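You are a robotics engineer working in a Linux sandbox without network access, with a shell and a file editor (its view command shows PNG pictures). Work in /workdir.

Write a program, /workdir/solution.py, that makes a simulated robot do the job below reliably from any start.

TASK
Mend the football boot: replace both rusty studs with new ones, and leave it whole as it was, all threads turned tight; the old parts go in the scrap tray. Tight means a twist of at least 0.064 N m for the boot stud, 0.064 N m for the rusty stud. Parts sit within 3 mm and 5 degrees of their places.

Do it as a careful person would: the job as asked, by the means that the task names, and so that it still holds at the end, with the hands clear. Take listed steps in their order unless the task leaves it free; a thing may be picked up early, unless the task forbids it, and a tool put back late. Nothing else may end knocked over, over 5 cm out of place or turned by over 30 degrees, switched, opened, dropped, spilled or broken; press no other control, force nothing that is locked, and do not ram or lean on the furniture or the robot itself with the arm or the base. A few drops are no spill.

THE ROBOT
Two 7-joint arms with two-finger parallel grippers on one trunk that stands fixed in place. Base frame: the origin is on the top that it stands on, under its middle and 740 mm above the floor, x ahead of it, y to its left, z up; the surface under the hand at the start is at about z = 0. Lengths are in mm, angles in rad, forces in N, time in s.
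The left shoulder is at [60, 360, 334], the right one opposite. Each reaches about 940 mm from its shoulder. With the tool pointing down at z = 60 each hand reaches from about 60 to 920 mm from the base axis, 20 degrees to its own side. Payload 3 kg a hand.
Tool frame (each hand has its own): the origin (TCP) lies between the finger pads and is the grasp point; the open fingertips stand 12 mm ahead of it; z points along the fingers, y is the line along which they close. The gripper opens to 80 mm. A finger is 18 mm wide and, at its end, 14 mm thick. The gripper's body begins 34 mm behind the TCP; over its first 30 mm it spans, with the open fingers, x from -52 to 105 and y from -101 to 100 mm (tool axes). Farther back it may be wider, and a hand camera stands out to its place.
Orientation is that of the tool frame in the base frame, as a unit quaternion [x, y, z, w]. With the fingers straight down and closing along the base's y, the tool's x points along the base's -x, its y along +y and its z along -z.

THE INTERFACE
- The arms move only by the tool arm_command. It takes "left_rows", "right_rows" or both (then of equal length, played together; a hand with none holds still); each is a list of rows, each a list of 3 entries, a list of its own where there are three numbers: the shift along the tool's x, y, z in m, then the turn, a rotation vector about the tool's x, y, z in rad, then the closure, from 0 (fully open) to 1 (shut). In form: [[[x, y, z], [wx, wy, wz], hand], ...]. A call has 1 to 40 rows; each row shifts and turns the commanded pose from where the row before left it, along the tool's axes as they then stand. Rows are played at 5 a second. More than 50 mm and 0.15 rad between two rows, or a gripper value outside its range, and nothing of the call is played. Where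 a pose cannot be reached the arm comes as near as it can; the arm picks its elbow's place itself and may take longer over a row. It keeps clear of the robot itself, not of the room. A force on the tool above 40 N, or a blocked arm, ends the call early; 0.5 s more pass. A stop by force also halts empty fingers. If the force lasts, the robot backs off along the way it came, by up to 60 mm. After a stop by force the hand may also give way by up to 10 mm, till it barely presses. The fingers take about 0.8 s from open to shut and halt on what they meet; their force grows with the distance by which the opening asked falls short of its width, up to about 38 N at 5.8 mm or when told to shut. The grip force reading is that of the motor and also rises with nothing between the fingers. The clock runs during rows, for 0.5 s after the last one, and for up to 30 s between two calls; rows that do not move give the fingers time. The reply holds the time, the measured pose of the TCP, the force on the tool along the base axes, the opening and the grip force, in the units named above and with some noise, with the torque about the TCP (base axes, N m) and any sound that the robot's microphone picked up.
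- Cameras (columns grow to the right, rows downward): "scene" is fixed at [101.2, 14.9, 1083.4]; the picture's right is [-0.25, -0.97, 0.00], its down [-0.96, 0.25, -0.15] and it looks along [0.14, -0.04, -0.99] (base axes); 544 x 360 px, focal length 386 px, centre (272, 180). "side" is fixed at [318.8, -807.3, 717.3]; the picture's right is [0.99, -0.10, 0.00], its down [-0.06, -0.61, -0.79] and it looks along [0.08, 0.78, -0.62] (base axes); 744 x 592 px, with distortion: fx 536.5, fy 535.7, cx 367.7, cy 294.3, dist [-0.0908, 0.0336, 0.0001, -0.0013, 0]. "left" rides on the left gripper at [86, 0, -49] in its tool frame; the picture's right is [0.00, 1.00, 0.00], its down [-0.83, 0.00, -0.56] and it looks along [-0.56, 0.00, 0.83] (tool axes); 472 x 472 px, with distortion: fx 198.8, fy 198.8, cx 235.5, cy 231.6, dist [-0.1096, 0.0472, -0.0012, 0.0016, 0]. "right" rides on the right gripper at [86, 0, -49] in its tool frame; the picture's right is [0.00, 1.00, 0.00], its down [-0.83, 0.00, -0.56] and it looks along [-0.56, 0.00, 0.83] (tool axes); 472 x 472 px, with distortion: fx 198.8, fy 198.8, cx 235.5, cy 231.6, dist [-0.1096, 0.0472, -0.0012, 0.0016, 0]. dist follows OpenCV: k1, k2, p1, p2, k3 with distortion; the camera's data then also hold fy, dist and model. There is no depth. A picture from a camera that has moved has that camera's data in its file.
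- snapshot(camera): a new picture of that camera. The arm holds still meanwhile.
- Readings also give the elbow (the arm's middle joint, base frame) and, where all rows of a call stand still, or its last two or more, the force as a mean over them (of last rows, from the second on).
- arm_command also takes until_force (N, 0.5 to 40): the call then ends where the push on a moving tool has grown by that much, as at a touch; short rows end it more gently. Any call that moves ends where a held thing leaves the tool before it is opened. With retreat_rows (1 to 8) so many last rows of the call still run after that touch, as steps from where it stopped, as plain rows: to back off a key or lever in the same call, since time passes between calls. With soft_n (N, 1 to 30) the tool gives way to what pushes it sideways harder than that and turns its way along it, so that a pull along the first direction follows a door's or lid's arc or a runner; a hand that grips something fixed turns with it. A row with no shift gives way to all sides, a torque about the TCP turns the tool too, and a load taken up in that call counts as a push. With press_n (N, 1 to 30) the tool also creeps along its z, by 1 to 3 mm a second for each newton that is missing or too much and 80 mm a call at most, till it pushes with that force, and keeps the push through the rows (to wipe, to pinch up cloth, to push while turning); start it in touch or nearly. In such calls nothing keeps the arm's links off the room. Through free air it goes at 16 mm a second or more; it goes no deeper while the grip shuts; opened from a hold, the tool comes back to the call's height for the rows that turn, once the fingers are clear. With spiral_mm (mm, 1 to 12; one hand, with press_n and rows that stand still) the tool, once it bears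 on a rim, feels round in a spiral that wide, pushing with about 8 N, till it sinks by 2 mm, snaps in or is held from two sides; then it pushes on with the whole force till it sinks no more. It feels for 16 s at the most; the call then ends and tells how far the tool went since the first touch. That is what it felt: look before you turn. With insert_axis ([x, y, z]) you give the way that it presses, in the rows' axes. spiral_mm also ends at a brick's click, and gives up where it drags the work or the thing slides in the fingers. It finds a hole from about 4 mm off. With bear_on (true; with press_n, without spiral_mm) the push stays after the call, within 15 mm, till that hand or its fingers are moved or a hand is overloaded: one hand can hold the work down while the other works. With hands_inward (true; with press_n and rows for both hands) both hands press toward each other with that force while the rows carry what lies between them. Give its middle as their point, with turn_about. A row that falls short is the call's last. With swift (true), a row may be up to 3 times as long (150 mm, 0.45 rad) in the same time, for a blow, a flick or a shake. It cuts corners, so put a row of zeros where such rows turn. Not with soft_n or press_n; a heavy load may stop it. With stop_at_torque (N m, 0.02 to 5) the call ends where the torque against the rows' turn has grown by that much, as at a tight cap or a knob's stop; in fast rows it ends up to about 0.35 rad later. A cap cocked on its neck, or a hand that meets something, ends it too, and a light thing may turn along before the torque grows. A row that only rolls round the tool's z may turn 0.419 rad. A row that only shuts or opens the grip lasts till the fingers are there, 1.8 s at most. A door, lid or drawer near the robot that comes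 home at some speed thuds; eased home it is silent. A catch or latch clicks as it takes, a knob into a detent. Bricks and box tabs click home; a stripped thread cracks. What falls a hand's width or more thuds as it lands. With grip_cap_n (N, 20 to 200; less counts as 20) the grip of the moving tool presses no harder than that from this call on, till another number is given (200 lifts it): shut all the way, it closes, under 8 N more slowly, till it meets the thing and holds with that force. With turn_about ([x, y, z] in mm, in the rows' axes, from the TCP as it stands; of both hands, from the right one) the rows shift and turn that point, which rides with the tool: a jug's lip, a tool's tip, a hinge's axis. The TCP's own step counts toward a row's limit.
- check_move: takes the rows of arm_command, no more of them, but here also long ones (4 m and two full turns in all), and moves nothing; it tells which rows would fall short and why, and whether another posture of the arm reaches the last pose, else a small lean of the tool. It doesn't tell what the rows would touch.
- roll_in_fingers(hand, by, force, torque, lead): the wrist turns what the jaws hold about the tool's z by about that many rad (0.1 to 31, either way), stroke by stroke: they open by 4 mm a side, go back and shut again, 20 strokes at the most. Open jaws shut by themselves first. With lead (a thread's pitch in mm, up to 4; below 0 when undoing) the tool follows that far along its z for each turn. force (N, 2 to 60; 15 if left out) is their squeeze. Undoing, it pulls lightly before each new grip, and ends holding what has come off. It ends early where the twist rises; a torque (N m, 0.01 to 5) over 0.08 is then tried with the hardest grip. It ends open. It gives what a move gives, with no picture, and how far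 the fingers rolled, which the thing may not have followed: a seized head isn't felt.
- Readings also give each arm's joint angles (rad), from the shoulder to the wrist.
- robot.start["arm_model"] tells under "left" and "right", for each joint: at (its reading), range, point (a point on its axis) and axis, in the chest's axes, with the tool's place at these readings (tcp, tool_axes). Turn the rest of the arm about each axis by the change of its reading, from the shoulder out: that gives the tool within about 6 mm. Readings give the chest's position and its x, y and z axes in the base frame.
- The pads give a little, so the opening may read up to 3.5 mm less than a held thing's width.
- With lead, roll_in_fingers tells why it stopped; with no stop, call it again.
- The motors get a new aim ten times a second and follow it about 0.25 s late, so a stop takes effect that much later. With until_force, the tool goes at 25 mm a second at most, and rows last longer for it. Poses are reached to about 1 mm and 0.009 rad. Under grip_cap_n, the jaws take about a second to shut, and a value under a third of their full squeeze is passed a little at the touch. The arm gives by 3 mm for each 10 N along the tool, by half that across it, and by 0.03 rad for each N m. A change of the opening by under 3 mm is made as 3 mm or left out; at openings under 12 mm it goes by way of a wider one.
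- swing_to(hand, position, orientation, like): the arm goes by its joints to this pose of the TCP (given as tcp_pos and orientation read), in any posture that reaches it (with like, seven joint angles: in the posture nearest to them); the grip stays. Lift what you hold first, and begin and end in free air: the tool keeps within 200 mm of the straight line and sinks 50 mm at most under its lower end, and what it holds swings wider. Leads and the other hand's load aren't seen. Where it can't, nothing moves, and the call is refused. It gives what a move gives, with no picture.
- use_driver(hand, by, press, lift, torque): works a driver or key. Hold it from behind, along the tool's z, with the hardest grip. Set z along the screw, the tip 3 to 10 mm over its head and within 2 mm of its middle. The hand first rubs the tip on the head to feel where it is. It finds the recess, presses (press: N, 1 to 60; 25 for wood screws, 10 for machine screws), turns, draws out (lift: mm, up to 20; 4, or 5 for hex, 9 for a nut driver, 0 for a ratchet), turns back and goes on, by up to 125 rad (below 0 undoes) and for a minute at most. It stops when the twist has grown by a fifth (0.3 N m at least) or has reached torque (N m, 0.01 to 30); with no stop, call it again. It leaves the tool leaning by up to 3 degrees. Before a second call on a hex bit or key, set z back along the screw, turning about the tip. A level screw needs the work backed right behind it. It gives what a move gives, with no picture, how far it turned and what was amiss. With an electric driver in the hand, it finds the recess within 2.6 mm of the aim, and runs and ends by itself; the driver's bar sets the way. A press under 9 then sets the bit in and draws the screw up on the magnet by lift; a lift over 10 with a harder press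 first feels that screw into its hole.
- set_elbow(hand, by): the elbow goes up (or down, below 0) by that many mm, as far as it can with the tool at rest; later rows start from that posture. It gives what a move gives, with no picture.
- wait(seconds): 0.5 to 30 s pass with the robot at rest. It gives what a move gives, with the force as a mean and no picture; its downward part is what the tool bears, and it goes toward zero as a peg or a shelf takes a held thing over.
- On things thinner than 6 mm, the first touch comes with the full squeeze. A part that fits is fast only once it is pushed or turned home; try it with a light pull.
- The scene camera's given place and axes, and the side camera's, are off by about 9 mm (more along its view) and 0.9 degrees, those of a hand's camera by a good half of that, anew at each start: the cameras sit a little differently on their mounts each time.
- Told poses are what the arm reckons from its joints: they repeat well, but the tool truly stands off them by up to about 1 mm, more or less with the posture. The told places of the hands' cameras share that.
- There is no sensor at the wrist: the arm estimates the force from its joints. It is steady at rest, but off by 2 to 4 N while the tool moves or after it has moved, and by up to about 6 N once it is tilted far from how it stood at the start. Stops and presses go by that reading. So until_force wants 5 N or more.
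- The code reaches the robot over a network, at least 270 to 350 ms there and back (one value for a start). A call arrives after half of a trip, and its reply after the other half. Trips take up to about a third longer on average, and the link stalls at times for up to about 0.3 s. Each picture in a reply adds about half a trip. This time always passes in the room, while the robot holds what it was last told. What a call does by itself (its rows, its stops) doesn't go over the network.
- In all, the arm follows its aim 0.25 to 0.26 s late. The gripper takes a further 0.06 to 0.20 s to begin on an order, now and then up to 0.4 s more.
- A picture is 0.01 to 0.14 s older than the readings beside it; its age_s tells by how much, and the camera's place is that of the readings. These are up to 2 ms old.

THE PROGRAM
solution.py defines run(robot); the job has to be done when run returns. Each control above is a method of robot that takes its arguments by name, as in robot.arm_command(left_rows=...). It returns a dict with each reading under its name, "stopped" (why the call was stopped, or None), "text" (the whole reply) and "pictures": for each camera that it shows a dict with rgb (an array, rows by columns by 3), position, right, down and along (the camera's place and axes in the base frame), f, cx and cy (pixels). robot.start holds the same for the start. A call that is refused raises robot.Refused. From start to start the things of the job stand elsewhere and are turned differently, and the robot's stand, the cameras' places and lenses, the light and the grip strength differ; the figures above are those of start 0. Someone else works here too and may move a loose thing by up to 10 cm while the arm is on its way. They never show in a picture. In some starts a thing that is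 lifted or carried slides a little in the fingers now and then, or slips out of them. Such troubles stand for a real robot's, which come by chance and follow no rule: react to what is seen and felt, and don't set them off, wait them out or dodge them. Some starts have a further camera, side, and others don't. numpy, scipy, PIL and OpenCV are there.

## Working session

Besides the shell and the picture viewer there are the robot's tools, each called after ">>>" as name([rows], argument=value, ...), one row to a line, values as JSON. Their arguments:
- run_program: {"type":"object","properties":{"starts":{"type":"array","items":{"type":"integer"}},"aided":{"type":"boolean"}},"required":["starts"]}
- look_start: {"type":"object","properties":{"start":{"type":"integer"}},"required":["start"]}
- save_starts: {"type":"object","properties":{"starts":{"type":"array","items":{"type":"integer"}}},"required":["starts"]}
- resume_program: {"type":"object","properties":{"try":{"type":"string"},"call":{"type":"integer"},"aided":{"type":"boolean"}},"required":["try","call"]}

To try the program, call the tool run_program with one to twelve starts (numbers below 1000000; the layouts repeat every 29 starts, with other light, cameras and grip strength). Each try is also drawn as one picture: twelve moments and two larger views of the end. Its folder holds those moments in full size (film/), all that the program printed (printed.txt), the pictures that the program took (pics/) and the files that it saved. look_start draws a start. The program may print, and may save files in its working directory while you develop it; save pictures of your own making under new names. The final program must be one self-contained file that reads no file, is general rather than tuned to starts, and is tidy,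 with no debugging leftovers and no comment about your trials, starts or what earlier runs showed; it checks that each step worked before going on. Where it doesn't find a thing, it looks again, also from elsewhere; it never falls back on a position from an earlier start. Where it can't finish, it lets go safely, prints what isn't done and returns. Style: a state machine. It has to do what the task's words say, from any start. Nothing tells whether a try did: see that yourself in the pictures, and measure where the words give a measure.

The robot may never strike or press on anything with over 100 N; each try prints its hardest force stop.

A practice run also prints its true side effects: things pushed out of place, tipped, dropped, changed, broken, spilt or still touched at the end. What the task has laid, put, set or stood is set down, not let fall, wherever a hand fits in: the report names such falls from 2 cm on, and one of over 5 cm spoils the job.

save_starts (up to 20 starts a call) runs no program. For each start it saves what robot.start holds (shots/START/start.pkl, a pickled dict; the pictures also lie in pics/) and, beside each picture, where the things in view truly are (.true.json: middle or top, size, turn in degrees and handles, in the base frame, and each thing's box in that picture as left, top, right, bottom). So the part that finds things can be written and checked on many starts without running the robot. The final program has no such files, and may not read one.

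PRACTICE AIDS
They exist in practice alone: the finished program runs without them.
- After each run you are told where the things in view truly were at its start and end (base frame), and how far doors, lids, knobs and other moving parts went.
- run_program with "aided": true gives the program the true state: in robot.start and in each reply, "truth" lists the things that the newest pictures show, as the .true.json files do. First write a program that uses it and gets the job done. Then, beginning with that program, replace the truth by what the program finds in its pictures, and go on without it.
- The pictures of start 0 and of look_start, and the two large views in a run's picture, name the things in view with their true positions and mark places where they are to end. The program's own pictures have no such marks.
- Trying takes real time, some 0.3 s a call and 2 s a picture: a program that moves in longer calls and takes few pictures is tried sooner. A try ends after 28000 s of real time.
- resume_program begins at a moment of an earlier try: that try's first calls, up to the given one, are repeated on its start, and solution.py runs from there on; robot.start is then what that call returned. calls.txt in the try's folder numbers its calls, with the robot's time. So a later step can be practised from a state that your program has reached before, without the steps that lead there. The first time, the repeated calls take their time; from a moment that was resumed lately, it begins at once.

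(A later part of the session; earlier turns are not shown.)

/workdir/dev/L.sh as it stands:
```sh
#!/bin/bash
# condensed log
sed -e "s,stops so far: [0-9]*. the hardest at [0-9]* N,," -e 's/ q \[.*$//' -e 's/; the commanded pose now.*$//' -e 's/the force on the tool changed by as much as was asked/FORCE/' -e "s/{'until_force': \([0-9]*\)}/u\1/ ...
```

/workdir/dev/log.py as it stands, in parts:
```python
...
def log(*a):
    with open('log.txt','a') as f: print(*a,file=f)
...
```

```bash
cd /workdir && cat > dev/S.sh <<'E'
#!/bin/bash
# S.sh dir from to [width]: log lines between two call numbers
/workdir/dev/L.sh $1/log.txt 400 | awk -v a=$2 -v b=$3 '/^\[[0-9]+\]/{n=substr($1,2)+0} n>=a&&n<=b' | sed -e "s/'insert_axis': \[[^]]*\]//; s/the [a-z]* tool went since the first touch://; s/stopped in row/stop/; s/arm_c //; s/'force': 15, //" | cut -c1-${4:-170}
E
chmod +x dev/S.sh; dev/S.sh runs/035_start62 100 126; dev/S.sh runs/035_start60 146 175
```

```text
[100] t574 l 19 u15 -> [236.5, -184.1, 80.7] w 16.9 F [2.0, -1.4, 0.6] 
[101] snap left
  held mid [-2.9  0.   7.4] [ 0.98 -0.   -0.21] true [-1.8  0.1  7.2] [ 0.98 -0.01 -0.21] w 16.9
## insert call 101 t574
[102] t578 swing l   -> [308.7, -123.8, 216.0] w 16.9 F [1.5, 1.4, 0.5] dq 0.03
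[103] t581 swing l   -> [279.4, 21.1, 219.9] w 16.5 F [-0.5, 0.3, 2.4] dq 0.02
[105] t585 l 12 u10 -> [278.8, 19.8, 172.5] w 16.5 F [-0.1, -0.4, 3.6] 
  near l #0/3 c1.6 [279.  20. 160.] y118 t78 o27 n6
[106] snap left
  before lowering: held mid [-2.9  0.   7.4] [ 0.98 -0.   -0.21] true [-0.7 -0.6  9. ] [ 0.99  0.01 -0.14] w 16.5
[107] t590 l 21 u6 -> [279.8, 19.8, 157.5] w 16.9 F [-0.9, 2.2, 0.8]  stop 20: FORCE
[108] t592 l 6 u6 -> [279.9, 19.8, 157.5] w 16.9 F [-1.1, 2.1, 0.6]  stop 3: FORCE
[109] t593 l 9 u6 -> [279.6, 19.6, 157.5] w 16.9 F [0.8, 1.1, 3.2]  stop 3: FORCE
[110] t596 l 9 u6 -> [278.3, 19.5, 165.4] w 16.9 F [1.4, 1.2, 2.6] 
[111] t597 l 2 u6 -> [279.9, 20.3, 165.8] w 16.9 F [1.1, 1.4, 3.1] 
[112] snap left
  before lowering: held mid [-2.9  0.   7.4] [ 0.98 -0.   -0.21] true [-1.3 -0.5  7.3] [ 0.98 -0.   -0.21] w 16.9
[113] t601 l 14 u6 -> [280.1, 19.2, 157.6] w 16.8 F [2.1, 2.3, 3.3]  stop 11: FORCE
[114] t602 l 6 u6 -> [280.1, 19.2, 157.6] w 16.8 F [2.0, 2.1, 3.3]  stop 3: FORCE
[115] t607 l 3 {'press_n': 6, 'spiral_mm': 4, } -> [280.1, 19.3, 157.6] w 16.8 F [0.0, 2.9, 3.9]   [0.0, 0.0, 0.0] stop 3: it sank and bears again, or is held from two si
[116] t609 l 9 u6 -> [280.1, 19.2, 157.6] w 16.8 F [0.6, 0.8, 2.1]  stop 3: FORCE
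[117] t611 l 9 u6 -> [280.2, 19.4, 166.1] w 16.8 F [-1.0, 1.5, 2.6] 
[118] snap left
  before lowering: held mid [-2.9  0.   7.4] [ 0.98 -0.   -0.21] true [-1.4 -0.4  8.3] [ 0.98  0.   -0.21] w 16.8
[119] t615 l 15 u6 -> [279.9, 19.6, 157.8] w 16.8 F [-1.4, 1.5, 2.9]  stop 12: FORCE
[120] t617 l 6 u6 -> [279.9, 19.7, 157.8] w 16.8 F [-1.9, 0.3, 2.1]  stop 4: FORCE
[121] t624 l 3 {'press_n': 6, 'spiral_mm': 6, } -> [279.1, 20.0, 157.2] w 15.3 F [-0.7, 1.7, 3.2]   [-0.9, 0.5, -0.5] stop 3: it sank and bears again, or is held from two
[122] t626 l 9 u6 -> [278.9, 19.9, 165.1] w 15.3 F [1.9, 2.0, 3.3] 
TROUBLE the stud does not go into its seat
## recover call 122 t626
[123] t630 l 15 u15 -> [278.8, 20.3, 220.2] w 15.1 F [-2.4, 0.1, 2.8] 
[124] snap left
  held mid [-2.9  0.   7.4] [ 0.98 -0.   -0.21] true [-2.7 -0.5  7.6] [ 0.98 -0.   -0.21] w 15.1
## set_down call 124 t630
[125] t635 swing l   -> [320.8, -399.7, 76.6] w 15.1 F [-0.4, -1.9, 1.2] dq 0.04
[146] t750 swing l   -> [280.4, 121.6, 206.9] w 14.8 F [-0.8, -2.8, 3.0] dq 0.02
[148] t753 l 9 u10 -> [280.5, 121.3, 171.6] w 14.8 F [-1.1, -2.2, 3.5] 
  near l #0/3 c1.6 [281. 121. 159.] y133 t78 o27 n5
[149] snap left
  before lowering: held mid [-2.1  0.   7.2] [ 0.98 -0.   -0.21] true [-0.4  0.  15.4] [ 0.99  0.03 -0.15] w 14.8
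[150] t758 l 21 u6 -> [280.7, 120.8, 158.9] w 14.8 F [-2.0, -2.7, 4.7]  stop 17: FORCE
[151] t760 l 8 u6 -> [280.7, 120.8, 158.8] w 14.8 F [-2.3, -2.5, 4.5]  stop 4: FORCE
[152] t763 l 9 u6 -> [280.6, 120.9, 166.8] w 14.8 F [-1.8, -2.7, 3.1] 
[153] snap left
  before lowering: held mid [-2.1  0.   7.2] [ 0.98 -0.   -0.21] true [ 0.4  0.3 15.6] [ 0.98  0.01 -0.18] w 14.8
[154] t766 l 16 u6 -> [280.6, 120.5, 158.9] w 14.8 F [-1.3, -2.8, 5.3]  stop 12: FORCE
[155] t768 l 8 u6 -> [280.6, 120.5, 158.9] w 14.8 F [-1.3, -2.7, 4.8]  stop 3: FORCE
[156] t786 l 3 {'press_n': 6, 'spiral_mm': 4, } -> [280.8, 122.0, 154.2] w 14.6 F [-2.2, 1.0, 12.6]   [0.3, 1.3, -4.8]
[157] t787 l 9 u6 -> [281.0, 121.1, 154.3] w 14.6 F [-2.0, -0.8, 4.5]  stop 3: FORCE
[158] t790 l 8 u6 -> [280.5, 122.3, 162.2] w 14.6 F [-2.1, -1.4, 3.4] 
[159] snap left
  before lowering: held mid [-2.1  0.   7.2] [ 0.98 -0.   -0.21] true [ 2.1  0.2 16.3] [0.97 0.18 0.16] w 14.6
[160] t794 l 12 u6 -> [281.5, 121.4, 154.3] w 14.6 F [-2.3, -2.1, 3.6]  stop 12: FORCE
[161] t795 l 4 u6 -> [280.8, 121.3, 154.2] w 14.6 F [-2.2, -2.2, 3.9]  stop 4: FORCE
[162] t813 l 3 {'press_n': 6, 'spiral_mm': 6, } -> [274.9, 119.7, 154.2] w 14.6 F [-1.0, -3.6, 9.4]   [-5.9, -1.7, 0.0]
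[163] t815 l 9 u6 -> [274.6, 120.5, 161.1] w 14.6 F [-0.7, -1.7, 3.8] 
TROUBLE the stud does not go into its seat
## recover call 163 t815
[164] t819 l 13 u15 -> [280.5, 121.3, 208.0] w 14.6 F [-2.4, -2.0, 2.4] 
[165] snap left
  held mid [-2.1  0.   7.2] [ 0.98 -0.   -0.21] true [ 2.2  0.1 14.9] [0.9  0.26 0.36] w 14.6
## set_down call 165 t819
[166] t822 swing l   -> [409.4, -90.1, 202.8] w 14.6 F [-0.1, -1.1, 0.9] dq 0.03
[167] t824 swing l   -> [440.4, -280.2, 76.9] w 14.6 F [1.0, 0.1, -0.1] dq 0.02
[169] t828 l 12 u10 -> [439.9, -280.3, 29.5] w 14.6 F [-0.1, -0.9, -0.1] 
  near l #0/3 c0.4 [ 440. -280.   17.] y105 t-12 o36 n6
[170] snap left
  before lowering: held mid [-2.1  0.   7.2] [ 0.98 -0.   -0.21] true [ 3.5  0.2 15.1] [ 0.6   0.25 -0.76] w 14.6
[171] t831 l 21 u6 -> [440.6, -280.4, 27.1] w 14.6 F [0.1, -0.9, 0.0]  stop 9: FORCE
[172] t833 l 19 u6 -> [440.6, -280.3, 27.0] w 14.6 F [-0.6, -0.3, 0.2]  stop 6: FORCE
TROUBLE something is in the way of setting the stud down
## recover call 172 t833
[173] t836 l 13 u15 -> [438.9, -279.3, 76.3] w 14.6 F [1.5, 0.2, -2.0] 
[174] snap left
  held mid [-2.1  0.   7.2] [ 0.98 -0.   -0.21] true [ 3.4  0.2 14.9] [ 0.56  0.26 -0.79] w 14.6
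## set_down call 174 t836
[175] t839 swing l   -> [440.4, -280.2, 77.3] w 14.6 F [0.5, 0.7, -1.5] dq 0.04
```

```bash
cd /workdir && dev/S.sh runs/035_start60 84 149 | grep -v "swing\|snap"; dev/S.sh runs/035_start64 140 172
```

```text
[88] t600 r 15 u10 -> [389.0, 396.6, 66.3] w 14.9 F [-1.1, 0.3, -0.3] 
  near r #0/6 c10.1 [378. 396.  22.] y-60 t-20 o26 n10
  before lowering: held mid [0.  0.  5.5] [ 0.  0. -1.] true [-0.1  0.2  4.6] [-0.62 -0.17 -0.77] w 14.9
[91] t604 r 9 u8 -> [378.1, 396.7, 44.6] w 14.9 F [-0.7, 0.0, -1.0]  stop 9: FORCE
[92] t606 r 3 u8 -> [378.6, 395.6, 34.2] w 14.9 F [-1.5, -0.2, -0.6] 
[93] t609 r 21 u6 -> [378.6, 396.0, 26.6] w 14.9 F [-0.8, -0.5, 0.7]  stop 11: FORCE
[94] t612 r 13 u6 -> [379.0, 396.1, 21.2] w 14.9 F [-0.2, -0.3, -0.1]  stop 13: FORCE
[95] t614 r 8 u6 -> [378.6, 396.0, 21.2] w 14.9 F [-1.2, 0.5, 0.8]  stop 4: FORCE
[96] t615 r 1  -> [378.6, 396.0, 21.1] w 25.9 F [-1.0, 0.4, 0.2] 
[97] t622 r 28 u15 -> [389.0, 395.9, 127.9] w 25.9 F [-0.7, 0.5, -1.8] 
## choose call 97 t622
## pick call 97 t622
[98] t624 r 1  -> [389.0, 396.1, 128.7] w 30.1 F [-0.8, 1.2, -2.0] 
[102] t636 r 9 u10 -> [96.3, 81.8, 85.3] w 30.1 F [1.0, 0.1, 2.1] 
  near r #1/3 c1.4 [97. 83. 85.] y30 t10 o30 n4
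  fit 0.89 [165. 123.   8.] ax [ 0.7 -0.7  0. ]  err [-0.2  0.5  0. ] tool [ 0.1 -0.5  0. ] ang 0
  fit 0.78 [149. 166.   8.] ax [-0.1  1.   0. ]  err [ 0.3 -0.4  0. ] tool [0.1 0.5 0. ] ang 1
[104] t640 r 10 u15 -> [96.8, 82.7, 120.0] w 30.1 F [0.4, 0.4, -0.9] 
[105] t654 r 1  -> [96.7, 82.7, 119.9] w 36.0 F [0.3, 0.5, -1.1] 
[110] t672 r 27 u10 -> [138.6, 167.3, 35.8] w 36.0 F [-0.4, -0.2, 0.8] 
  near r #0/13 c8.5 [149. 164.  14.] y167 t-6 o36 n12
  fit 0.59 [146. 166.   8.] ax [0.1 1.  0. ]  err [-2.7  0.2  0. ] tool [ 2.6 -0.4 -0.3] ang 12
[112] t676 r 13 u8 -> [148.9, 164.8, 14.4] w 36.0 F [-1.1, 0.4, 1.2] 
[113] t677 r 1  -> [148.9, 164.8, 14.4] w 24.1 F [-1.2, 0.3, 1.4] 
[114] t685 r 34 u15 -> [116.4, 153.1, 133.8] w 24.1 F [-0.4, 0.4, 0.2] 
  held mid [0.4 0.  6.4] [ 0.29  0.96 -0.03] true [ 1.3 -0.2  6.1] [ 0.26  0.97 -0.02] w 24.1
## set_down call 115 t685
[121] t701 r 12 u10 -> [559.7, -281.0, 29.0] w 24.1 F [-0.1, 1.2, 0.5] 
  near r #0/3 c0.4 [ 560. -280.   17.] y180 t-6 o36 n6
  before lowering: held mid [0.4 0.  6.4] [ 0.29  0.96 -0.03] true [ 1.3 -1.   5.9] [ 0.26  0.96 -0.03] w 24.1
[123] t706 r 21 u6 -> [559.8, -280.5, 14.5] w 24.1 F [-0.9, -0.5, 0.8]  stop 16: FORCE
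[124] t708 r 6 u6 -> [560.0, -280.2, 14.4] w 24.1 F [-0.9, -1.8, 1.9]  stop 5: FORCE
[125] t709 r 1  -> [560.0, -280.2, 14.4] w 36.2 F [-0.8, -1.9, 1.5] 
[126] t713 r 16 u15 -> [559.6, -279.8, 77.3] w 36.2 F [0.6, 0.4, -2.3] 
## choose call 126 t713
## pick call 126 t713
[127] t715 r 1  -> [559.7, -279.7, 77.2] w 30.2 F [0.5, 0.9, -2.4] 
[130] t719 r 3 u10 -> [603.2, -255.2, 62.5] w 30.2 F [0.5, -1.1, 1.0] 
  near r #0/3 c0.1 [ 603. -255.   63.] y-150 t30 o30 n2
  fit 0.89 [ 559. -282.    8.] ax [-0.3  1.   0. ]  err [-1.4 -0.5  0. ] tool [1.3 0.3 0.7] ang 1
[132] t722 r 4 u15 -> [603.3, -255.0, 74.8] w 30.2 F [-0.6, -1.5, -0.1] 
[134] t727 l 1  -> [527.9, 360.2, 638.2] w 30.1 F [1.2, 0.8, -1.3] 
[138] t734 l 9 u10 -> [557.2, -277.7, 39.4] w 30.1 F [0.2, -0.8, -0.2] 
  near l #0/2 c0.3 [ 558. -278.   15.] y106 t-12 o30 n6
  fit 0.76 [ 559. -284.    8.] ax [ 0.2 -1.   0. ]  err [-0.8 -2.6  0. ] tool [-2.2 -1.5  0.5] ang 3
[140] t739 l 15 u8 -> [557.7, -278.0, 14.4] w 30.1 F [0.1, -0.5, 0.5] 
[141] t740 l 1  -> [557.7, -278.1, 14.6] w 16.9 F [0.1, -0.6, 0.6] 
[142] t744 l 16 u15 -> [557.4, -278.1, 75.3] w 16.9 F [0.4, -0.8, -1.3] 
  held mid [-2.1  0.   7.2] [ 0.98 -0.   -0.21] true [-1.3 -0.3  7.8] [ 0.98 -0.01 -0.21] w 16.9
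## insert call 143 t744
[148] t753 l 9 u10 -> [280.5, 121.3, 171.6] w 14.8 F [-1.1, -2.2, 3.5] 
  near l #0/3 c1.6 [281. 121. 159.] y133 t78 o27 n5
  before lowering: held mid [-2.1  0.   7.2] [ 0.98 -0.   -0.21] true [-0.4  0.  15.4] [ 0.99  0.03 -0.15] w 14.8
[140] t726 swing r   -> [176.0, 107.8, 208.8] w 16.8 F [-0.3, 0.9, -1.8] dq 0.16 head pan, tilt: [-0.075, 1.147]
[142] t728 r 9 u10 -> [176.1, 108.6, 173.5] w 16.8 F [1.8, 0.4, -0.3]  head pan, tilt: [-0.075, 1.147]
  near r #0/3 c1.5 [176. 108. 161.] y-0 t0 o27 n5
[143] snap right
  before lowering: held mid [0.  0.  5.5] [ 0.  0. -1.] true [-0.1  0.6  6.5] [-0.    0.01 -1.  ] w 16.8
[144] t733 r 21 u6 -> [176.3, 108.1, 161.2] w 15.0 F [0.5, -0.6, 0.6]  head pan, tilt: [-0.075, 1.147] stop 14: FORCE
[145] t734 r 9 u6 -> [176.3, 108.1, 161.2] w 15.0 F [0.9, 0.3, -0.9]  head pan, tilt: [-0.075, 1.147] stop 4: FORCE
[146] t736 r 9 u6 -> [176.3, 108.1, 161.2] w 15.0 F [0.7, 0.3, -1.5]  head pan, tilt: [-0.075, 1.147] stop 4: FORCE
[147] t737 r 9 u6 -> [176.3, 108.1, 161.2] w 15.0 F [0.8, 0.1, -1.3]  head pan, tilt: [-0.075, 1.147] stop 3: FORCE
[148] t739 r 1  -> [176.3, 108.1, 161.2] w 26.9 F [0.8, 0.8, -1.1]  head pan, tilt: [-0.075, 1.147]
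[149] t742 r 13 u15 -> [175.6, 108.0, 209.9] w 26.9 F [-1.1, 1.0, -2.2]  head pan, tilt: [-0.075, 1.147]
## choose call 149 t742
## tighten call 149 t742
[150] t744 swing l   -> [527.7, 359.8, 638.4] w 26.2 F [2.3, -1.6, 0.1] dq 0.03 head pan, tilt: [-0.075, 1.147]
[151] t746 swing r   -> [175.6, 107.8, 208.3] w 26.9 F [-0.9, 1.3, -1.5] dq 0.18 head pan, tilt: [-0.075, 1.147]
[153] t748 r 6 u10 -> [176.5, 108.3, 184.1] w 26.9 F [0.4, 0.2, -1.3]  head pan, tilt: [-0.075, 1.147]
  near r #0/3 c2.3 [176. 108. 160.] y0 t0 o26 n5
[154] t752 r 15 u8 -> [175.5, 108.5, 160.5] w 26.9 F [0.3, 0.8, 0.0]  head pan, tilt: [-0.075, 1.147]
[155] t814 roll_ r  {'by': 25, 'lead': 0.8, 'torque': 0.17} -> [175.8, 108.1, 157.6] w 25.2 F [1.3, 0.3, -0.2]  head pan, tilt: [-0.075, 1.147] fingers rolled: 19.199 str
[156] t864 roll_ r  {'by': 25, 'lead': 0.8, 'torque': 0.17} -> [175.1, 107.5, 155.6] w 17.5 F [0.4, -0.6, -1.0]  head pan, tilt: [-0.075, 1.147] fingers rolled: 9.425 str
[157] t867 roll_ r  {'by': 25, 'lead': 0.8, 'torque': 0.17} -> [175.2, 107.5, 155.6] w 17.5 F [0.3, -0.1, -0.8]  head pan, tilt: [-0.075, 1.147] fingers rolled: 0.0 strok
TROUBLE the stud cannot be turned: the jaws are shut, and hold nothing
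## recover call 157 t867
[158] t868 r 1  -> [175.1, 107.5, 155.5] w 26.2 F [0.1, -0.2, -0.9]  head pan, tilt: [-0.075, 1.147]
[159] t874 r 21 u15 -> [176.7, 107.8, 208.3] w 26.2 F [-1.1, -0.7, -3.0]  head pan, tilt: [-0.075, 1.147]
## choose call 159 t874
## tighten call 159 t874
[160] t875 swing l   -> [527.7, 359.8, 638.4] w 26.2 F [2.4, -1.6, 0.0] dq 0.03 head pan, tilt: [-0.075, 1.147]
[161] t878 swing r   -> [175.7, 107.9, 208.1] w 26.2 F [-1.3, -1.7, -2.1] dq 0.86 head pan, tilt: [-0.075, 1.147]
[162] t879 swing l   -> [527.7, 359.7, 638.4] w 26.2 F [2.4, -1.7, 0.0] dq 0.03 head pan, tilt: [-0.075, 1.147]
[163] t881 swing r   -> [175.9, 107.9, 208.0] w 26.2 F [0.1, 1.6, -1.1] dq 0.71 head pan, tilt: [-0.075, 1.147]
[164] t882 swing l   -> [527.7, 359.7, 638.4] w 26.2 F [2.3, -1.7, 0.0] dq 0.03 head pan, tilt: [-0.075, 1.147]
[165] t885 swing r   -> [176.0, 107.8, 207.8] w 26.2 F [-2.0, 1.2, -2.3] dq 1.01 head pan, tilt: [-0.075, 1.147]
TROUBLE there is no way to get there
## recover call 165 t885
## choose call 165 t885
## tighten call 165 t885
[166] t887 swing l   -> [527.7, 359.7, 638.4] w 26.2 F [2.4, -1.7, 0.1] dq 0.03 head pan, tilt: [-0.075, 1.147]
[167] t889 swing r   -> [176.0, 107.9, 208.1] w 26.2 F [-0.1, 0.9, -0.5] dq 0.85 head pan, tilt: [-0.075, 1.147]
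[168] t890 swing l   -> [527.7, 359.7, 638.4] w 26.2 F [2.3, -1.7, 0.0] dq 0.03 head pan, tilt: [-0.075, 1.147]
[169] t892 swing r   -> [176.0, 108.0, 207.9] w 26.2 F [-0.5, 1.7, 0.4] dq 0.70 head pan, tilt: [-0.075, 1.147]
[170] t893 swing l   -> [527.7, 359.7, 638.4] w 26.2 F [2.3, -1.7, 0.0] dq 0.03 head pan, tilt: [-0.075, 1.147]
[171] t896 swing r   -> [176.2, 108.1, 208.3] w 26.2 F [-1.9, -0.1, -1.5] dq 1.00 head pan, tilt: [-0.075, 1.147]
TROUBLE there is no way to get there
## recover call 171 t896
## choose call 171 t896
## tighten call 171 t896
[172] t898 swing l   -> [527.7, 359.7, 638.4] w 26.2 F [2.4, -1.8, 0.0] dq 0.03 head pan, tilt: [-0.075, 1.147]
```

```bash
cd /workdir && grep -l "head pan" runs/*/log.txt; grep -c "head pan" runs/035_start64/log.txt; grep -n "head pan" runs/035_start64/log.txt | head -2 | cut -c1-200; sed -i 's/^sed -e/sed -e "s,head pan. tilt: \\[[^]]*\\],," -e/' dev/L.sh; for s in 64 77 83; do dev/L.sh runs/035_start$s/log.txt 330 | grep "roll_.*'by': 25\|^## tighten\|TROU" | sed "s/{.*}//" | head -14; done
```

```text
runs/035_start64/log.txt
runs/035_start83/log.txt
170
2:[1] t2 swing l   -> [527.5, 360.4, 638.3] w 80.1 F [0.9, -1.6, 0.8] dq 0.03 head pan, tilt: [-0.075, 1.147] q [ 0.03 -0.3  -0.03  1.65 -0.01  1.6  -0.78]
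3:[2] t4 swing r   -> [383.4, -260.5, 331.5] w 80.1 F [0.8, 0.6, 0.3] dq 0.03 head pan, tilt: [-0.075, 1.147] q [ 0.47 -0.27 -0.23  2.33  0.09  1.65  0.24]
## tighten call 149 t742
[155] t814 roll_ r   -> [175.8, 108.1, 157.6] w 25.2 F [1.3, 0.3, -0.2]   fingers rolled: 19.199 strokes: 7
[156] t864 roll_ r   -> [175.1, 107.5, 155.6] w 17.5 F [0.4, -0.6, -1.0]   fingers rolled: 9.425 strokes: 4 stopped: the grip shut on nothing
[157] t867 roll_ r   -> [175.2, 107.5, 155.6] w 17.5 F [0.3, -0.1, -0.8]   fingers rolled: 0.0 strokes: 0 stopped: the jaws are shut, and hold nothing
TROUBLE the stud cannot be turned: the jaws are shut, and hold nothing
## tighten call 159 t874
TROUBLE there is no way to get there
## tighten call 165 t885
TROUBLE there is no way to get there
## tighten call 171 t896
TROUBLE there is no way to get there
## tighten call 177 t907
TROUBLE there is no way to get there
## tighten call 183 t918
## tighten call 187 t886
[193] t959 roll_ r   -> [225.8, 108.3, 156.6] w 27.3 F [-0.4, -0.2, 0.9]  fingers rolled: 19.373 strokes: 7
[194] t1007 roll_ r   -> [226.0, 108.4, 154.9] w 25.5 F [-1.2, 0.9, 2.0]  fingers rolled: 6.109 strokes: 5 stopped: the twist at the wrist rose to the torque asked for
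[195] t1033 roll_ r   -> [225.9, 107.9, 164.3] w 79.5 F [0.1, 1.9, 1.2]  stopped: FORCE; the commanded pose is now the measured one fingers rolled: 0.0 strokes: 1
TROUBLE the stud cannot be turned: FORCE; the commanded pose is now the measured one
## tighten call 196 t1041
[203] t1109 roll_ r   -> [226.0, 108.4, 157.1] w 27.3 F [-0.7, 1.8, 0.0]  fingers rolled: 12.252 strokes: 7 stopped: the twist at the wrist rose to the torque asked for
[204] t1142 roll_ r   -> [225.7, 108.5, 156.7] w 25.5 F [-0.6, 1.3, 0.8]  fingers rolled: 1.815 strokes: 5 stopped: the twist at the wrist rose to the torque asked for
[205] t1176 roll_ r   -> [225.7, 108.0, 155.9] w 25.8 F [0.4, 1.6, 0.5]  fingers rolled: 3.124 strokes: 5 stopped: the twist at the wrist rose to the torque asked for
[206] t1209 roll_ r   -> [226.4, 108.3, 155.9] w 26.1 F [-0.3, 2.6, -0.1]  fingers rolled: 1.763 strokes: 5 stopped: the twist at the wrist rose to the torque asked for
[207] t1240 roll_ r   -> [225.2, 108.2, 155.3] w 18.3 F [-1.1, 1.6, 0.8]  fingers rolled: 3.84 strokes: 2 stopped: the grip shut on nothing
[208] t1242 roll_ r   -> [225.1, 108.2, 155.3] w 18.3 F [-1.3, 2.0, 0.7]  fingers rolled: 0.0 strokes: 0 stopped: the jaws are shut, and hold nothing
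TROUBLE the stud cannot be turned: the jaws are shut, and hold nothing
## tighten call 210 t1252
TROUBLE the stud does not go into its seat
## tighten call 240 t1013
[248] t1093 roll_ r   -> [175.9, 57.9, 157.2] w 28.3 F [-1.2, 0.5, 0.4]   fingers rolled: 19.199 strokes: 7
[249] t1155 roll_ r   -> [175.7, 57.5, 155.2] w 18.4 F [-0.3, 0.5, 1.2]   fingers rolled: 12.566 strokes: 5 stopped: the grip shut on nothing
[250] t1157 roll_ r   -> [175.7, 57.6, 155.2] w 18.4 F [-0.5, 0.6, 2.1]   fingers rolled: 0.0 strokes: 0 stopped: the jaws are shut, and hold nothing
TROUBLE the stud cannot be turned: the jaws are shut, and hold nothing
## tighten call 252 t1163
[257] t1199 roll_ r   -> [175.9, 58.4, 158.9] w 26.2 F [-0.3, -0.1, -0.7]   fingers rolled: 5.794 strokes: 4 stopped: the twist at the wrist rose to the torque asked for
[258] t1211 roll_ r   -> [176.0, 58.7, 158.8] w 25.2 F [0.5, -0.4, 2.4]   fingers rolled: 0.017 strokes: 2 stopped: the twist at the wrist rose to the torque asked for
## tighten call 327 t1375
[336] t1455 roll_ l   -> [226.2, -123.4, 158.3] w 28.3 F [0.2, 1.6, -1.7]   fingers rolled: 18.85 strokes: 7
[337] t1514 roll_ l   -> [225.9, -123.8, 158.1] w 25.3 F [-1.8, 1.7, -0.2]   fingers rolled: 15.708 strokes: 6
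[338] t1546 roll_ l   -> [226.0, -123.7, 158.3] w 25.2 F [-1.3, 0.3, -1.6]   fingers rolled: 3.211 strokes: 4 stopped: the twist at the wrist rose to the torque asked for
[339] t1571 roll_ l   -> [225.9, -123.6, 158.7] w 25.1 F [-0.8, 0.0, -1.5]   fingers rolled: 2.094 strokes: 5 stopped: the twist at the wrist rose to the torque asked for
```

View /workdir/runs/035_start64/film.png

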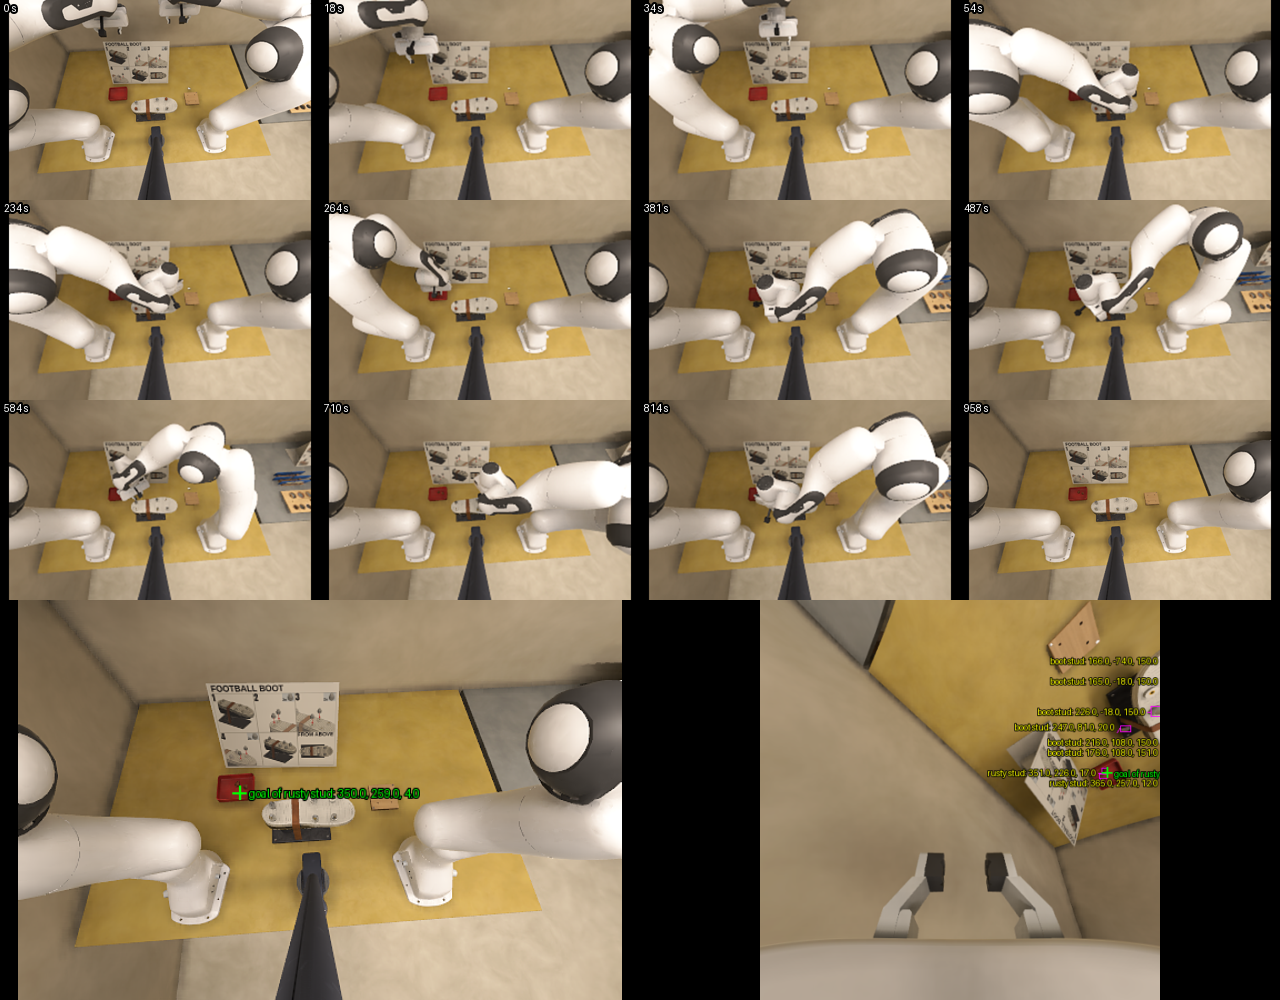

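```bash
cd /workdir && grep "^\[1\(40\|51\|61\|63\|65\)\]" runs/035_start64/log.txt | sed 's/head pan, tilt: \[[^]]*\]//' | cut -c1-220; grep "^1\(51\|61\|63\|65\)\b" runs/035_start64/calls.txt | cut -c1-400; dev/S.sh runs/035_start63 19 52 200;  dev/S.sh runs/035_start79 50 76 200
```

```text
[140] t726 swing r   -> [176.0, 107.8, 208.8] w 16.8 F [-0.3, 0.9, -1.8] dq 0.16  q [ 1.22 -0.01  0.1   2.44 -0.    0.71 -1.81]
[151] t746 swing r   -> [175.6, 107.8, 208.3] w 26.9 F [-0.9, 1.3, -1.5] dq 0.18  q [ 1.2  -0.01  0.13  2.44 -0.    0.72 -1.81]
[161] t878 swing r   -> [175.7, 107.9, 208.1] w 26.2 F [-1.3, -1.7, -2.1] dq 0.86  q [ 0.53 -0.02  0.81  2.44  0.02  0.71 -1.82]
[163] t881 swing r   -> [175.9, 107.9, 208.0] w 26.2 F [0.1, 1.6, -1.1] dq 0.71  q [ 0.53 -0.01  0.8   2.44  0.02  0.71 -2.08]
[165] t885 swing r   -> [176.0, 107.8, 207.8] w 26.2 F [-2.0, 1.2, -2.3] dq 1.01  q [ 0.53 -0.01  0.8   2.44  0.01  0.71 -1.56]
151 745.5 s swing_to
161 877.8 s swing_to
163 881.1 s swing_to
165 884.8 s swing_to
[20] t43 r 9 u10 -> [276.1, -71.3, 181.3] w 25.6 F [0.0, 1.2, 0.4] 
  near r #0/6 c4.2 [276. -72. 157.] y165 t0 o26 n6
[21] t46 r 8  -> [276.2, -71.2, 181.0] w 25.6 F [-1.0, 0.3, 0.4] 
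[22] snap right
[23] t50 r 17  -> [276.3, -71.0, 180.8] w 25.6 F [0.5, 0.7, -0.1] 
[24] snap right
[25] t54 r 9  -> [276.3, -70.9, 181.7] w 25.6 F [-0.6, 0.5, -0.4] 
[26] t58 r 16 u8 -> [276.9, -73.9, 157.4] w 25.6 F [0.7, 0.2, -0.5] 
[27] t122 roll_ r  {'by': -25, 'lead': -0.4} -> [275.9, -74.1, 159.4] w 27.4 F [-0.2, 0.3, 0.1]  fingers rolled: -16.93 strokes: 6
[28] t123 r 2 u8 -> [275.8, -73.8, 157.2] w 27.4 F [-0.2, 0.0, 0.4] 
[29] t194 roll_ r  {'by': -25, 'lead': -0.4} -> [275.9, -73.9, 160.1] w 25.3 F [0.0, 0.6, 0.3]  fingers rolled: -15.882 strokes: 6
[30] t196 r 2 u8 -> [276.0, -73.6, 157.4] w 25.3 F [0.1, 0.6, 0.5] 
[31] t226 roll_ r  {'by': -25, 'lead': -0.4} -> [275.7, -74.0, 162.9] w 15.4 F [0.5, 0.0, -0.9]  fingers rolled: -6.283 strokes: 3 stopped: it has come off its thread and is still held
[32] t227 r 1  -> [275.7, -74.0, 162.9] w 15.0 F [0.4, -0.2, -0.9] 
[33] t236 r 40 u15 -> [264.8, -66.6, 177.0] w 15.0 F [0.4, 0.8, -0.4] 
[34] t239 r 12 u15 -> [260.7, -61.6, 214.0] w 15.0 F [0.9, 0.2, -0.9] 
[35] t248 r 40 u15 -> [275.7, -74.5, 165.7] w 15.0 F [-0.5, 0.4, -0.7] 
[36] t257 r 40 u15 -> [261.3, -63.0, 205.5] w 15.0 F [0.5, 0.8, -1.8] 
[37] t258 r 2 u15 -> [261.3, -62.1, 213.3] w 15.0 F [0.5, 0.6, -1.8] 
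[38] check right hand would fall short: row 2, 3 (row 2: joint 2, 7 at its end (1 is at the shoulder); short by 9.0 mm and 0.192 rad; another posture of the arm reaches the last pose)
[39] check right hand would fall short: row 2, 3 (row 2: joint 2, 7 at its end (1 is at the shoulder); short by 9.0 mm and 0.175 rad; another posture of the arm reaches the last pose)
[40] check right hand would fall short: row 2, 3 (row 2: joint 2, 7 at its end (1 is at the shoulder); short by 9.0 mm and 0.175 rad; another posture of the arm reaches the last pose)
[41] check right hand would fall short: row 2, 3 (row 2: joint 2, 7 at its end (1 is at the shoulder); short by 9.0 mm and 0.175 rad; another posture of the arm reaches the last pose)
[42] check right hand would fall short: row 2, 3 (row 2: joint 2, 7 at its end (1 is at the shoulder); short by 9.0 mm and 0.175 rad; another posture of the arm reaches the last pose)
[43] check right hand would fall short: row 2, 3 (row 2: joint 2, 7 at its end (1 is at the shoulder); short by 9.0 mm and 0.192 rad; another posture of the arm reaches the last pose)
[44] check right hand would fall short: row 2, 3 (row 2: joint 2, 7 at its end (1 is at the shoulder); short by 9.0 mm and 0.192 rad; another posture of the arm reaches the last pose)
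[45] check right hand would fall short: row 2, 3 (row 2: joint 2, 7 at its end (1 is at the shoulder); short by 9.0 mm and 0.175 rad; another posture of the arm reaches the last pose)
[46] check right hand would fall short: row 2, 3 (row 2: joint 2, 7 at its end (1 is at the shoulder); short by 8.0 mm and 0.175 rad; another posture of the arm reaches the last pose)
[47] check right hand would fall short: row 2, 3 (row 2: joint 2, 7 at its end (1 is at the shoulder); short by 8.0 mm and 0.175 rad; another posture of the arm reaches the last pose)
[48] check right hand would fall short: row 2, 3 (row 2: joint 2, 7 at its end (1 is at the shoulder); short by 8.0 mm and 0.175 rad; another posture of the arm reaches the last pose)
[49] check right hand would fall short: row 2, 3 (row 2: joint 2, 7 at its end (1 is at the shoulder); short by 9.0 mm and 0.192 rad; another posture of the arm reaches the last pose)
TROUBLE the right hand is caught on something
## recover call 49 t258
[50] t266 r 12 u15 -> [252.4, -60.1, 217.2] w 15.0 F [0.4, 1.0, -0.2] 
[51] t269 r 13 u15 -> [252.9, -60.0, 217.1] w 15.0 F [-1.0, -0.5, 0.4] 
[52] check right hand would fall short: row 2, 3 (row 2: joint 2, 7 at its end (1 is at the shoulder); short by 14.0 mm and 0.192 rad; another posture of the arm reaches the last pose)
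[50] t285 l 20 u6 -> [249.0, 39.8, 19.5] w 15.1 F [-0.9, 0.7, 0.0]  stops so far: 1 stop 18: FORCE
[51] t286 l 6 u6 -> [249.0, 39.7, 19.4] w 15.1 F [-0.7, 0.6, -0.2]  stops so far: 1 stop 4: FORCE
[52] t288 l 1  -> [249.1, 39.6, 19.3] w 26.2 F [-0.7, 0.5, -0.4]  stops so far: 1
[53] t292 l 19 u15 -> [248.6, 40.1, 94.3] w 26.2 F [-1.1, 0.4, -1.5]  stops so far: 1
## choose call 53 t292
## unscrew call 53 t292
[54] t299 swing r   -> [527.6, -359.7, 638.1] w 80.1 F [-0.4, -0.8, -1.1] dq 0.06 stops so far: 1
[55] t301 swing l   -> [321.9, -41.6, 176.0] w 26.2 F [-2.0, 0.1, -1.5] dq 0.18 stops so far: 1
[56] t303 swing l   -> [222.3, -90.9, 216.8] w 26.2 F [0.4, 0.7, -1.9] dq 0.42 stops so far: 1
[58] t306 l 9 u10 -> [223.8, -92.0, 180.4] w 26.2 F [-1.0, 0.6, 0.6]  stops so far: 1
  near l #0/6 c4.8 [223. -91. 157.] y0 t0 o26 n6
[59] t308 l 8  -> [223.5, -92.1, 180.4] w 26.2 F [-0.5, 1.9, -0.2]  stops so far: 1
[60] snap left
[61] t313 l 17  -> [223.8, -92.2, 180.1] w 26.2 F [-2.0, 0.6, -1.3]  stops so far: 1
[62] snap left
[63] t316 l 9  -> [223.7, -92.2, 180.5] w 26.2 F [-0.9, -0.3, -0.6]  stops so far: 1
[64] t321 l 16 u8 -> [226.9, -92.2, 156.9] w 26.2 F [-1.7, 1.1, -0.2]  stops so far: 1
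[65] t385 roll_ l  {'by': -25, 'lead': -0.4} -> [225.7, -92.0, 158.2] w 28.2 F [-1.8, 1.2, -0.4]  stops so far: 1 fingers rolled: -16.232 strokes: 6
[66] t386 l 1 u8 -> [225.8, -92.0, 156.9] w 28.2 F [-1.4, 1.0, -0.2]  stops so far: 1
[67] t457 roll_ l  {'by': -25, 'lead': -0.4} -> [225.8, -91.9, 159.3] w 25.3 F [-0.8, 0.7, -1.7]  stops so far: 1 fingers rolled: -15.708 strokes: 6
[68] t458 l 2 u8 -> [226.1, -92.0, 157.3] w 25.3 F [-0.7, 0.4, -0.9]  stops so far: 1
[69] t501 roll_ l  {'by': -25, 'lead': -0.4} -> [226.1, -91.9, 163.6] w 15.3 F [-1.2, 0.7, -0.7]  stops so far: 1 fingers rolled: -9.25 strokes: 4 stopped: it has come off its thread and is still held
[70] t502 l 1  -> [226.1, -91.9, 163.6] w 15.1 F [-1.1, 0.9, -0.9]  stops so far: 1
[71] t511 l 40 u15 -> [226.3, -91.3, 172.5] w 15.1 F [-1.8, -0.2, 0.0]  stops so far: 1
[72] t519 l 38 u15 -> [226.8, -88.2, 208.8] w 15.1 F [-1.7, 0.2, -1.3]  stops so far: 1
[73] t528 l 40 u15 -> [226.0, -92.1, 166.6] w 15.1 F [0.8, 0.6, -0.1]  stops so far: 1
[74] t537 l 40 u15 -> [226.1, -91.8, 172.0] w 15.1 F [0.5, 0.2, -1.2]  stops so far: 1
[75] t543 l 27 u15 -> [227.1, -88.4, 208.3] w 15.1 F [-0.3, 0.9, -1.6]  stops so far: 1
[76] check left hand would fall short: row 2, 3, 4, 5, 6 (row 2: the arm would meet the robot's body; short by 2.0 mm and 0.297 rad; another posture of the arm reaches the last pose)
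```

```bash
cd /workdir && dev/S.sh runs/035_start59 180 203 200 | grep -v snap; echo; dev/S.sh runs/035_start70 104 176 200 | grep -v "snap\|swing\|^\[.* l 1 \|^\[.* r 1 " | cut -c1-170
```

```text
[180] t1016 r 12 u15 -> [175.9, 158.6, 292.1] w 25.4 F [0.0, -1.4, -0.3] 
  seat good [176.1 157.8 143.2] turned 37.2
## choose call 180 t1016
## pick call 180 t1016
[181] t1030 swing r   -> [474.2, -24.2, 467.1] w 25.4 F [0.9, 0.3, 0.0] dq 0.00
[182] t1032 swing r   -> [551.1, -402.8, 596.3] w 25.4 F [0.6, 0.4, -0.9] dq 0.03
[183] t1033 l 1  -> [528.1, 360.0, 638.0] w 35.8 F [-0.5, 1.4, 1.6] 
[184] t1036 swing l   -> [458.4, 9.6, 393.8] w 35.8 F [0.5, -0.8, -0.1] dq 0.09
[185] t1038 swing l   -> [114.1, -109.5, 160.7] w 35.8 F [1.2, -0.9, -0.1] dq 0.03
[187] t1047 l 33 u10 -> [114.6, -79.1, 37.1] w 35.8 F [0.0, -1.2, 1.2] 
  near l #0/8 c7.6 [115. -68.  16.] y88 t38 o36 n14
  fit 0.88 [117. -64.   8.] ax [-0.4  0.9  0. ]  err [0.1 1.2 0. ] tool [1.  0.1 0.7] ang 2
[189] t1051 l 14 u8 -> [114.6, -67.3, 16.5] w 35.8 F [-0.2, -2.2, 1.2] 
[190] t1052 l 1  -> [114.5, -67.5, 16.5] w 18.7 F [-0.1, -2.2, 1.0] 
[191] t1061 l 40 u15 -> [113.3, -109.5, 161.2] w 18.7 F [-0.1, -1.2, -0.9] 
  held mid [-4.   0.   7.7] [ 0.7  -0.45  0.55] true [-3.3 -1.2  7.8] [ 0.72 -0.36  0.59] w 18.7
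## set_down call 192 t1061
[193] swing_to REFUSED it found no way there; nothing moved
[194] t1064 swing r   -> [534.9, -383.7, 625.8] w 25.4 F [-0.8, -0.2, -1.3] dq 0.00
[195] swing_to REFUSED it found no way there; nothing moved
[196] t1065 swing r   -> [530.0, -371.7, 634.0] w 25.4 F [0.9, -0.7, -0.4] dq 0.01
[197] swing_to REFUSED it found no way there; nothing moved
[198] swing_to REFUSED it found no way there; nothing moved
[199] swing_to REFUSED it found no way there; nothing moved
TROUBLE there is no way to get there
## recover call 199 t1065
## set_down call 199 t1065
[200] swing_to REFUSED it found no way there; nothing moved
[201] swing_to REFUSED it found no way there; nothing moved
[202] swing_to REFUSED it found no way there; nothing moved
TROUBLE there is no way to get there
## recover call 202 t1065
## set_down call 202 t1065
[203] swing_to REFUSED it found no way there; nothing moved

[104] t643 l 24 u10 -> [82.3, -111.1, 105.7] w 30.1 F [-1.0, 0.6, 1.3] 
[105] t652 l 40 u10 -> [81.1, -83.4, 201.3] w 30.1 F [0.9, 0.5, -0.1] 
[106] t658 l 25 u10 -> [80.3, -110.3, 107.1] w 30.1 F [-1.4, 1.9, 1.9] 
[107] t667 l 40 u10 -> [82.4, -84.6, 196.8] w 30.1 F [0.6, 0.3, 0.0] 
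[108] t672 l 24 u10 -> [82.7, -110.8, 106.4] w 30.1 F [2.0, 0.9, 1.2] 
[109] t681 l 40 u10 -> [80.5, -83.0, 198.9] w 30.1 F [-1.9, -0.1, -0.8] 
[110] t687 l 25 u10 -> [79.7, -110.7, 104.9] w 30.1 F [0.4, 0.9, 2.1] 
[111] t696 l 40 u10 -> [81.8, -81.8, 200.1] w 30.1 F [-0.1, 1.1, -1.4] 
[112] t702 l 25 u10 -> [82.3, -109.4, 106.0] w 30.1 F [-0.1, 1.5, -0.7] 
[113] t711 l 40 u15 -> [82.4, -81.5, 256.0] w 30.1 F [0.9, 0.9, -1.1] 
[114] t720 l 40 u15 -> [82.4, -112.6, 141.4] w 30.1 F [-1.6, 0.5, -0.4] 
[115] t727 l 30 u15 -> [82.7, -82.0, 254.2] w 30.1 F [1.4, 1.4, -0.5] 
[119] t740 l 39 u10 -> [120.9, -91.1, 124.9] w 30.1 F [-0.2, 1.4, 1.4] 
  near l #2/3 c2.7 [122. -91. 125.] y-60 t10 o30 n14
  fit 0.88 [ 166. -157.    8.] ax [-1.   0.3  0. ]  err [ 1.9 -1.9  0. ] tool [ 2.5 -0.7  0.4] ang 0
[121] t750 l 40 u15 -> [184.5, -128.6, 244.2] w 30.1 F [0.0, -1.1, 0.3] 
[125] t792 l 33 u10 -> [321.1, -225.9, 27.9] w 30.1 F [-0.5, 0.5, 1.3] 
  near l #0/19 c6.1 [ 308. -210.   16.] y-50 t-34 o30 n14
  fit 0.50 [ 295. -168.    8.] ax [ 1.  -0.3  0. ]  err [79.6 44.1  0. ] tool [ 14.2 -89.3 -10.1] ang 11
[127] t801 l 34 u15 -> [331.4, -229.9, 157.0] w 30.1 F [1.6, -0.4, -1.5] 
[134] t817 r 9 u10 -> [355.5, -209.1, 62.3] w 30.1 F [0.3, 0.9, 0.6] 
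  near r #0/3 c0.3 [ 356. -209.   63.] y180 t30 o30 n4
  fit 0.00 [ 306. -209.    8.] ax [1. 0. 0.]  err [91.3  3.   0. ] tool [-79.1   2.6 -45.7] ang 4
## choose call 135 t817
## pick call 135 t817
[136] t821 r 10 u15 -> [357.2, -209.1, 98.6] w 30.1 F [1.1, 0.8, -1.4] 
  near r #0/3 c0.2 [ 338. -325.   79.] y180 t30 o30 n1
  fit 0.27 [ 289. -331.   28.] ax [ 0.  0. -1.]  err [  73.9 -119.2   20.5] tool [ -53.9 -119.   -55. ] ang 90
[143] t834 r 9 u10 -> [335.3, 49.8, 74.8] w 30.1 F [1.2, 1.9, 0.9] 
  near r #0/3 c0.6 [336.  49.  75.] y-150 t30 o30 n4
  fit 0.45 [293.  20.  20.] ax [ 0.3 -1.   0. ]  err [  26.5   11.7 -130. ] tool [-90.4  -3.9  97.7] ang 90
  fit 0.44 [291.  19.  20.] ax [-0.9  0.3  0. ]  err [  25.2   10.9 -130. ] tool [-89.1  -4.   98.5] ang 90
[145] t838 r 10 u15 -> [335.8, 49.2, 110.5] w 30.1 F [0.7, 2.3, -1.0] 
[149] t845 r 9 u10 -> [378.3, -161.7, 62.6] w 30.1 F [-0.1, 1.8, 0.9] 
  near r #0/3 c1.3 [ 378. -162.   62.] y180 t25 o30 n4
  fit 0.07 [ 285. -171.    8.] ax [-1.  -0.1  0. ]  err [70.5 40.8  0. ] tool [-63.9  40.8 -29.8] ang 8
[151] t849 r 10 u15 -> [377.5, -162.6, 97.8] w 30.1 F [0.7, 1.3, 0.8] 
[155] t859 r 27 u10 -> [345.6, -106.6, 60.8] w 30.1 F [0.6, 1.1, 0.3] 
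  near r #0/3 c0.9 [ 345. -107.   60.] y-150 t45 o30 n10
  fit 0.56 [ 314. -108.   20.] ax [ 0.9 -0.5  0. ]  err [  38.3   10.3 -130. ] tool [-118.7  -10.5   65.4] ang 90
[157] t866 r 28 u15 -> [345.7, -106.6, 166.9] w 30.1 F [1.1, 1.2, -0.4] 
TROUBLE there is no way to get there
## recover call 173 t948
## choose call 173 t948
## pick call 173 t948
```

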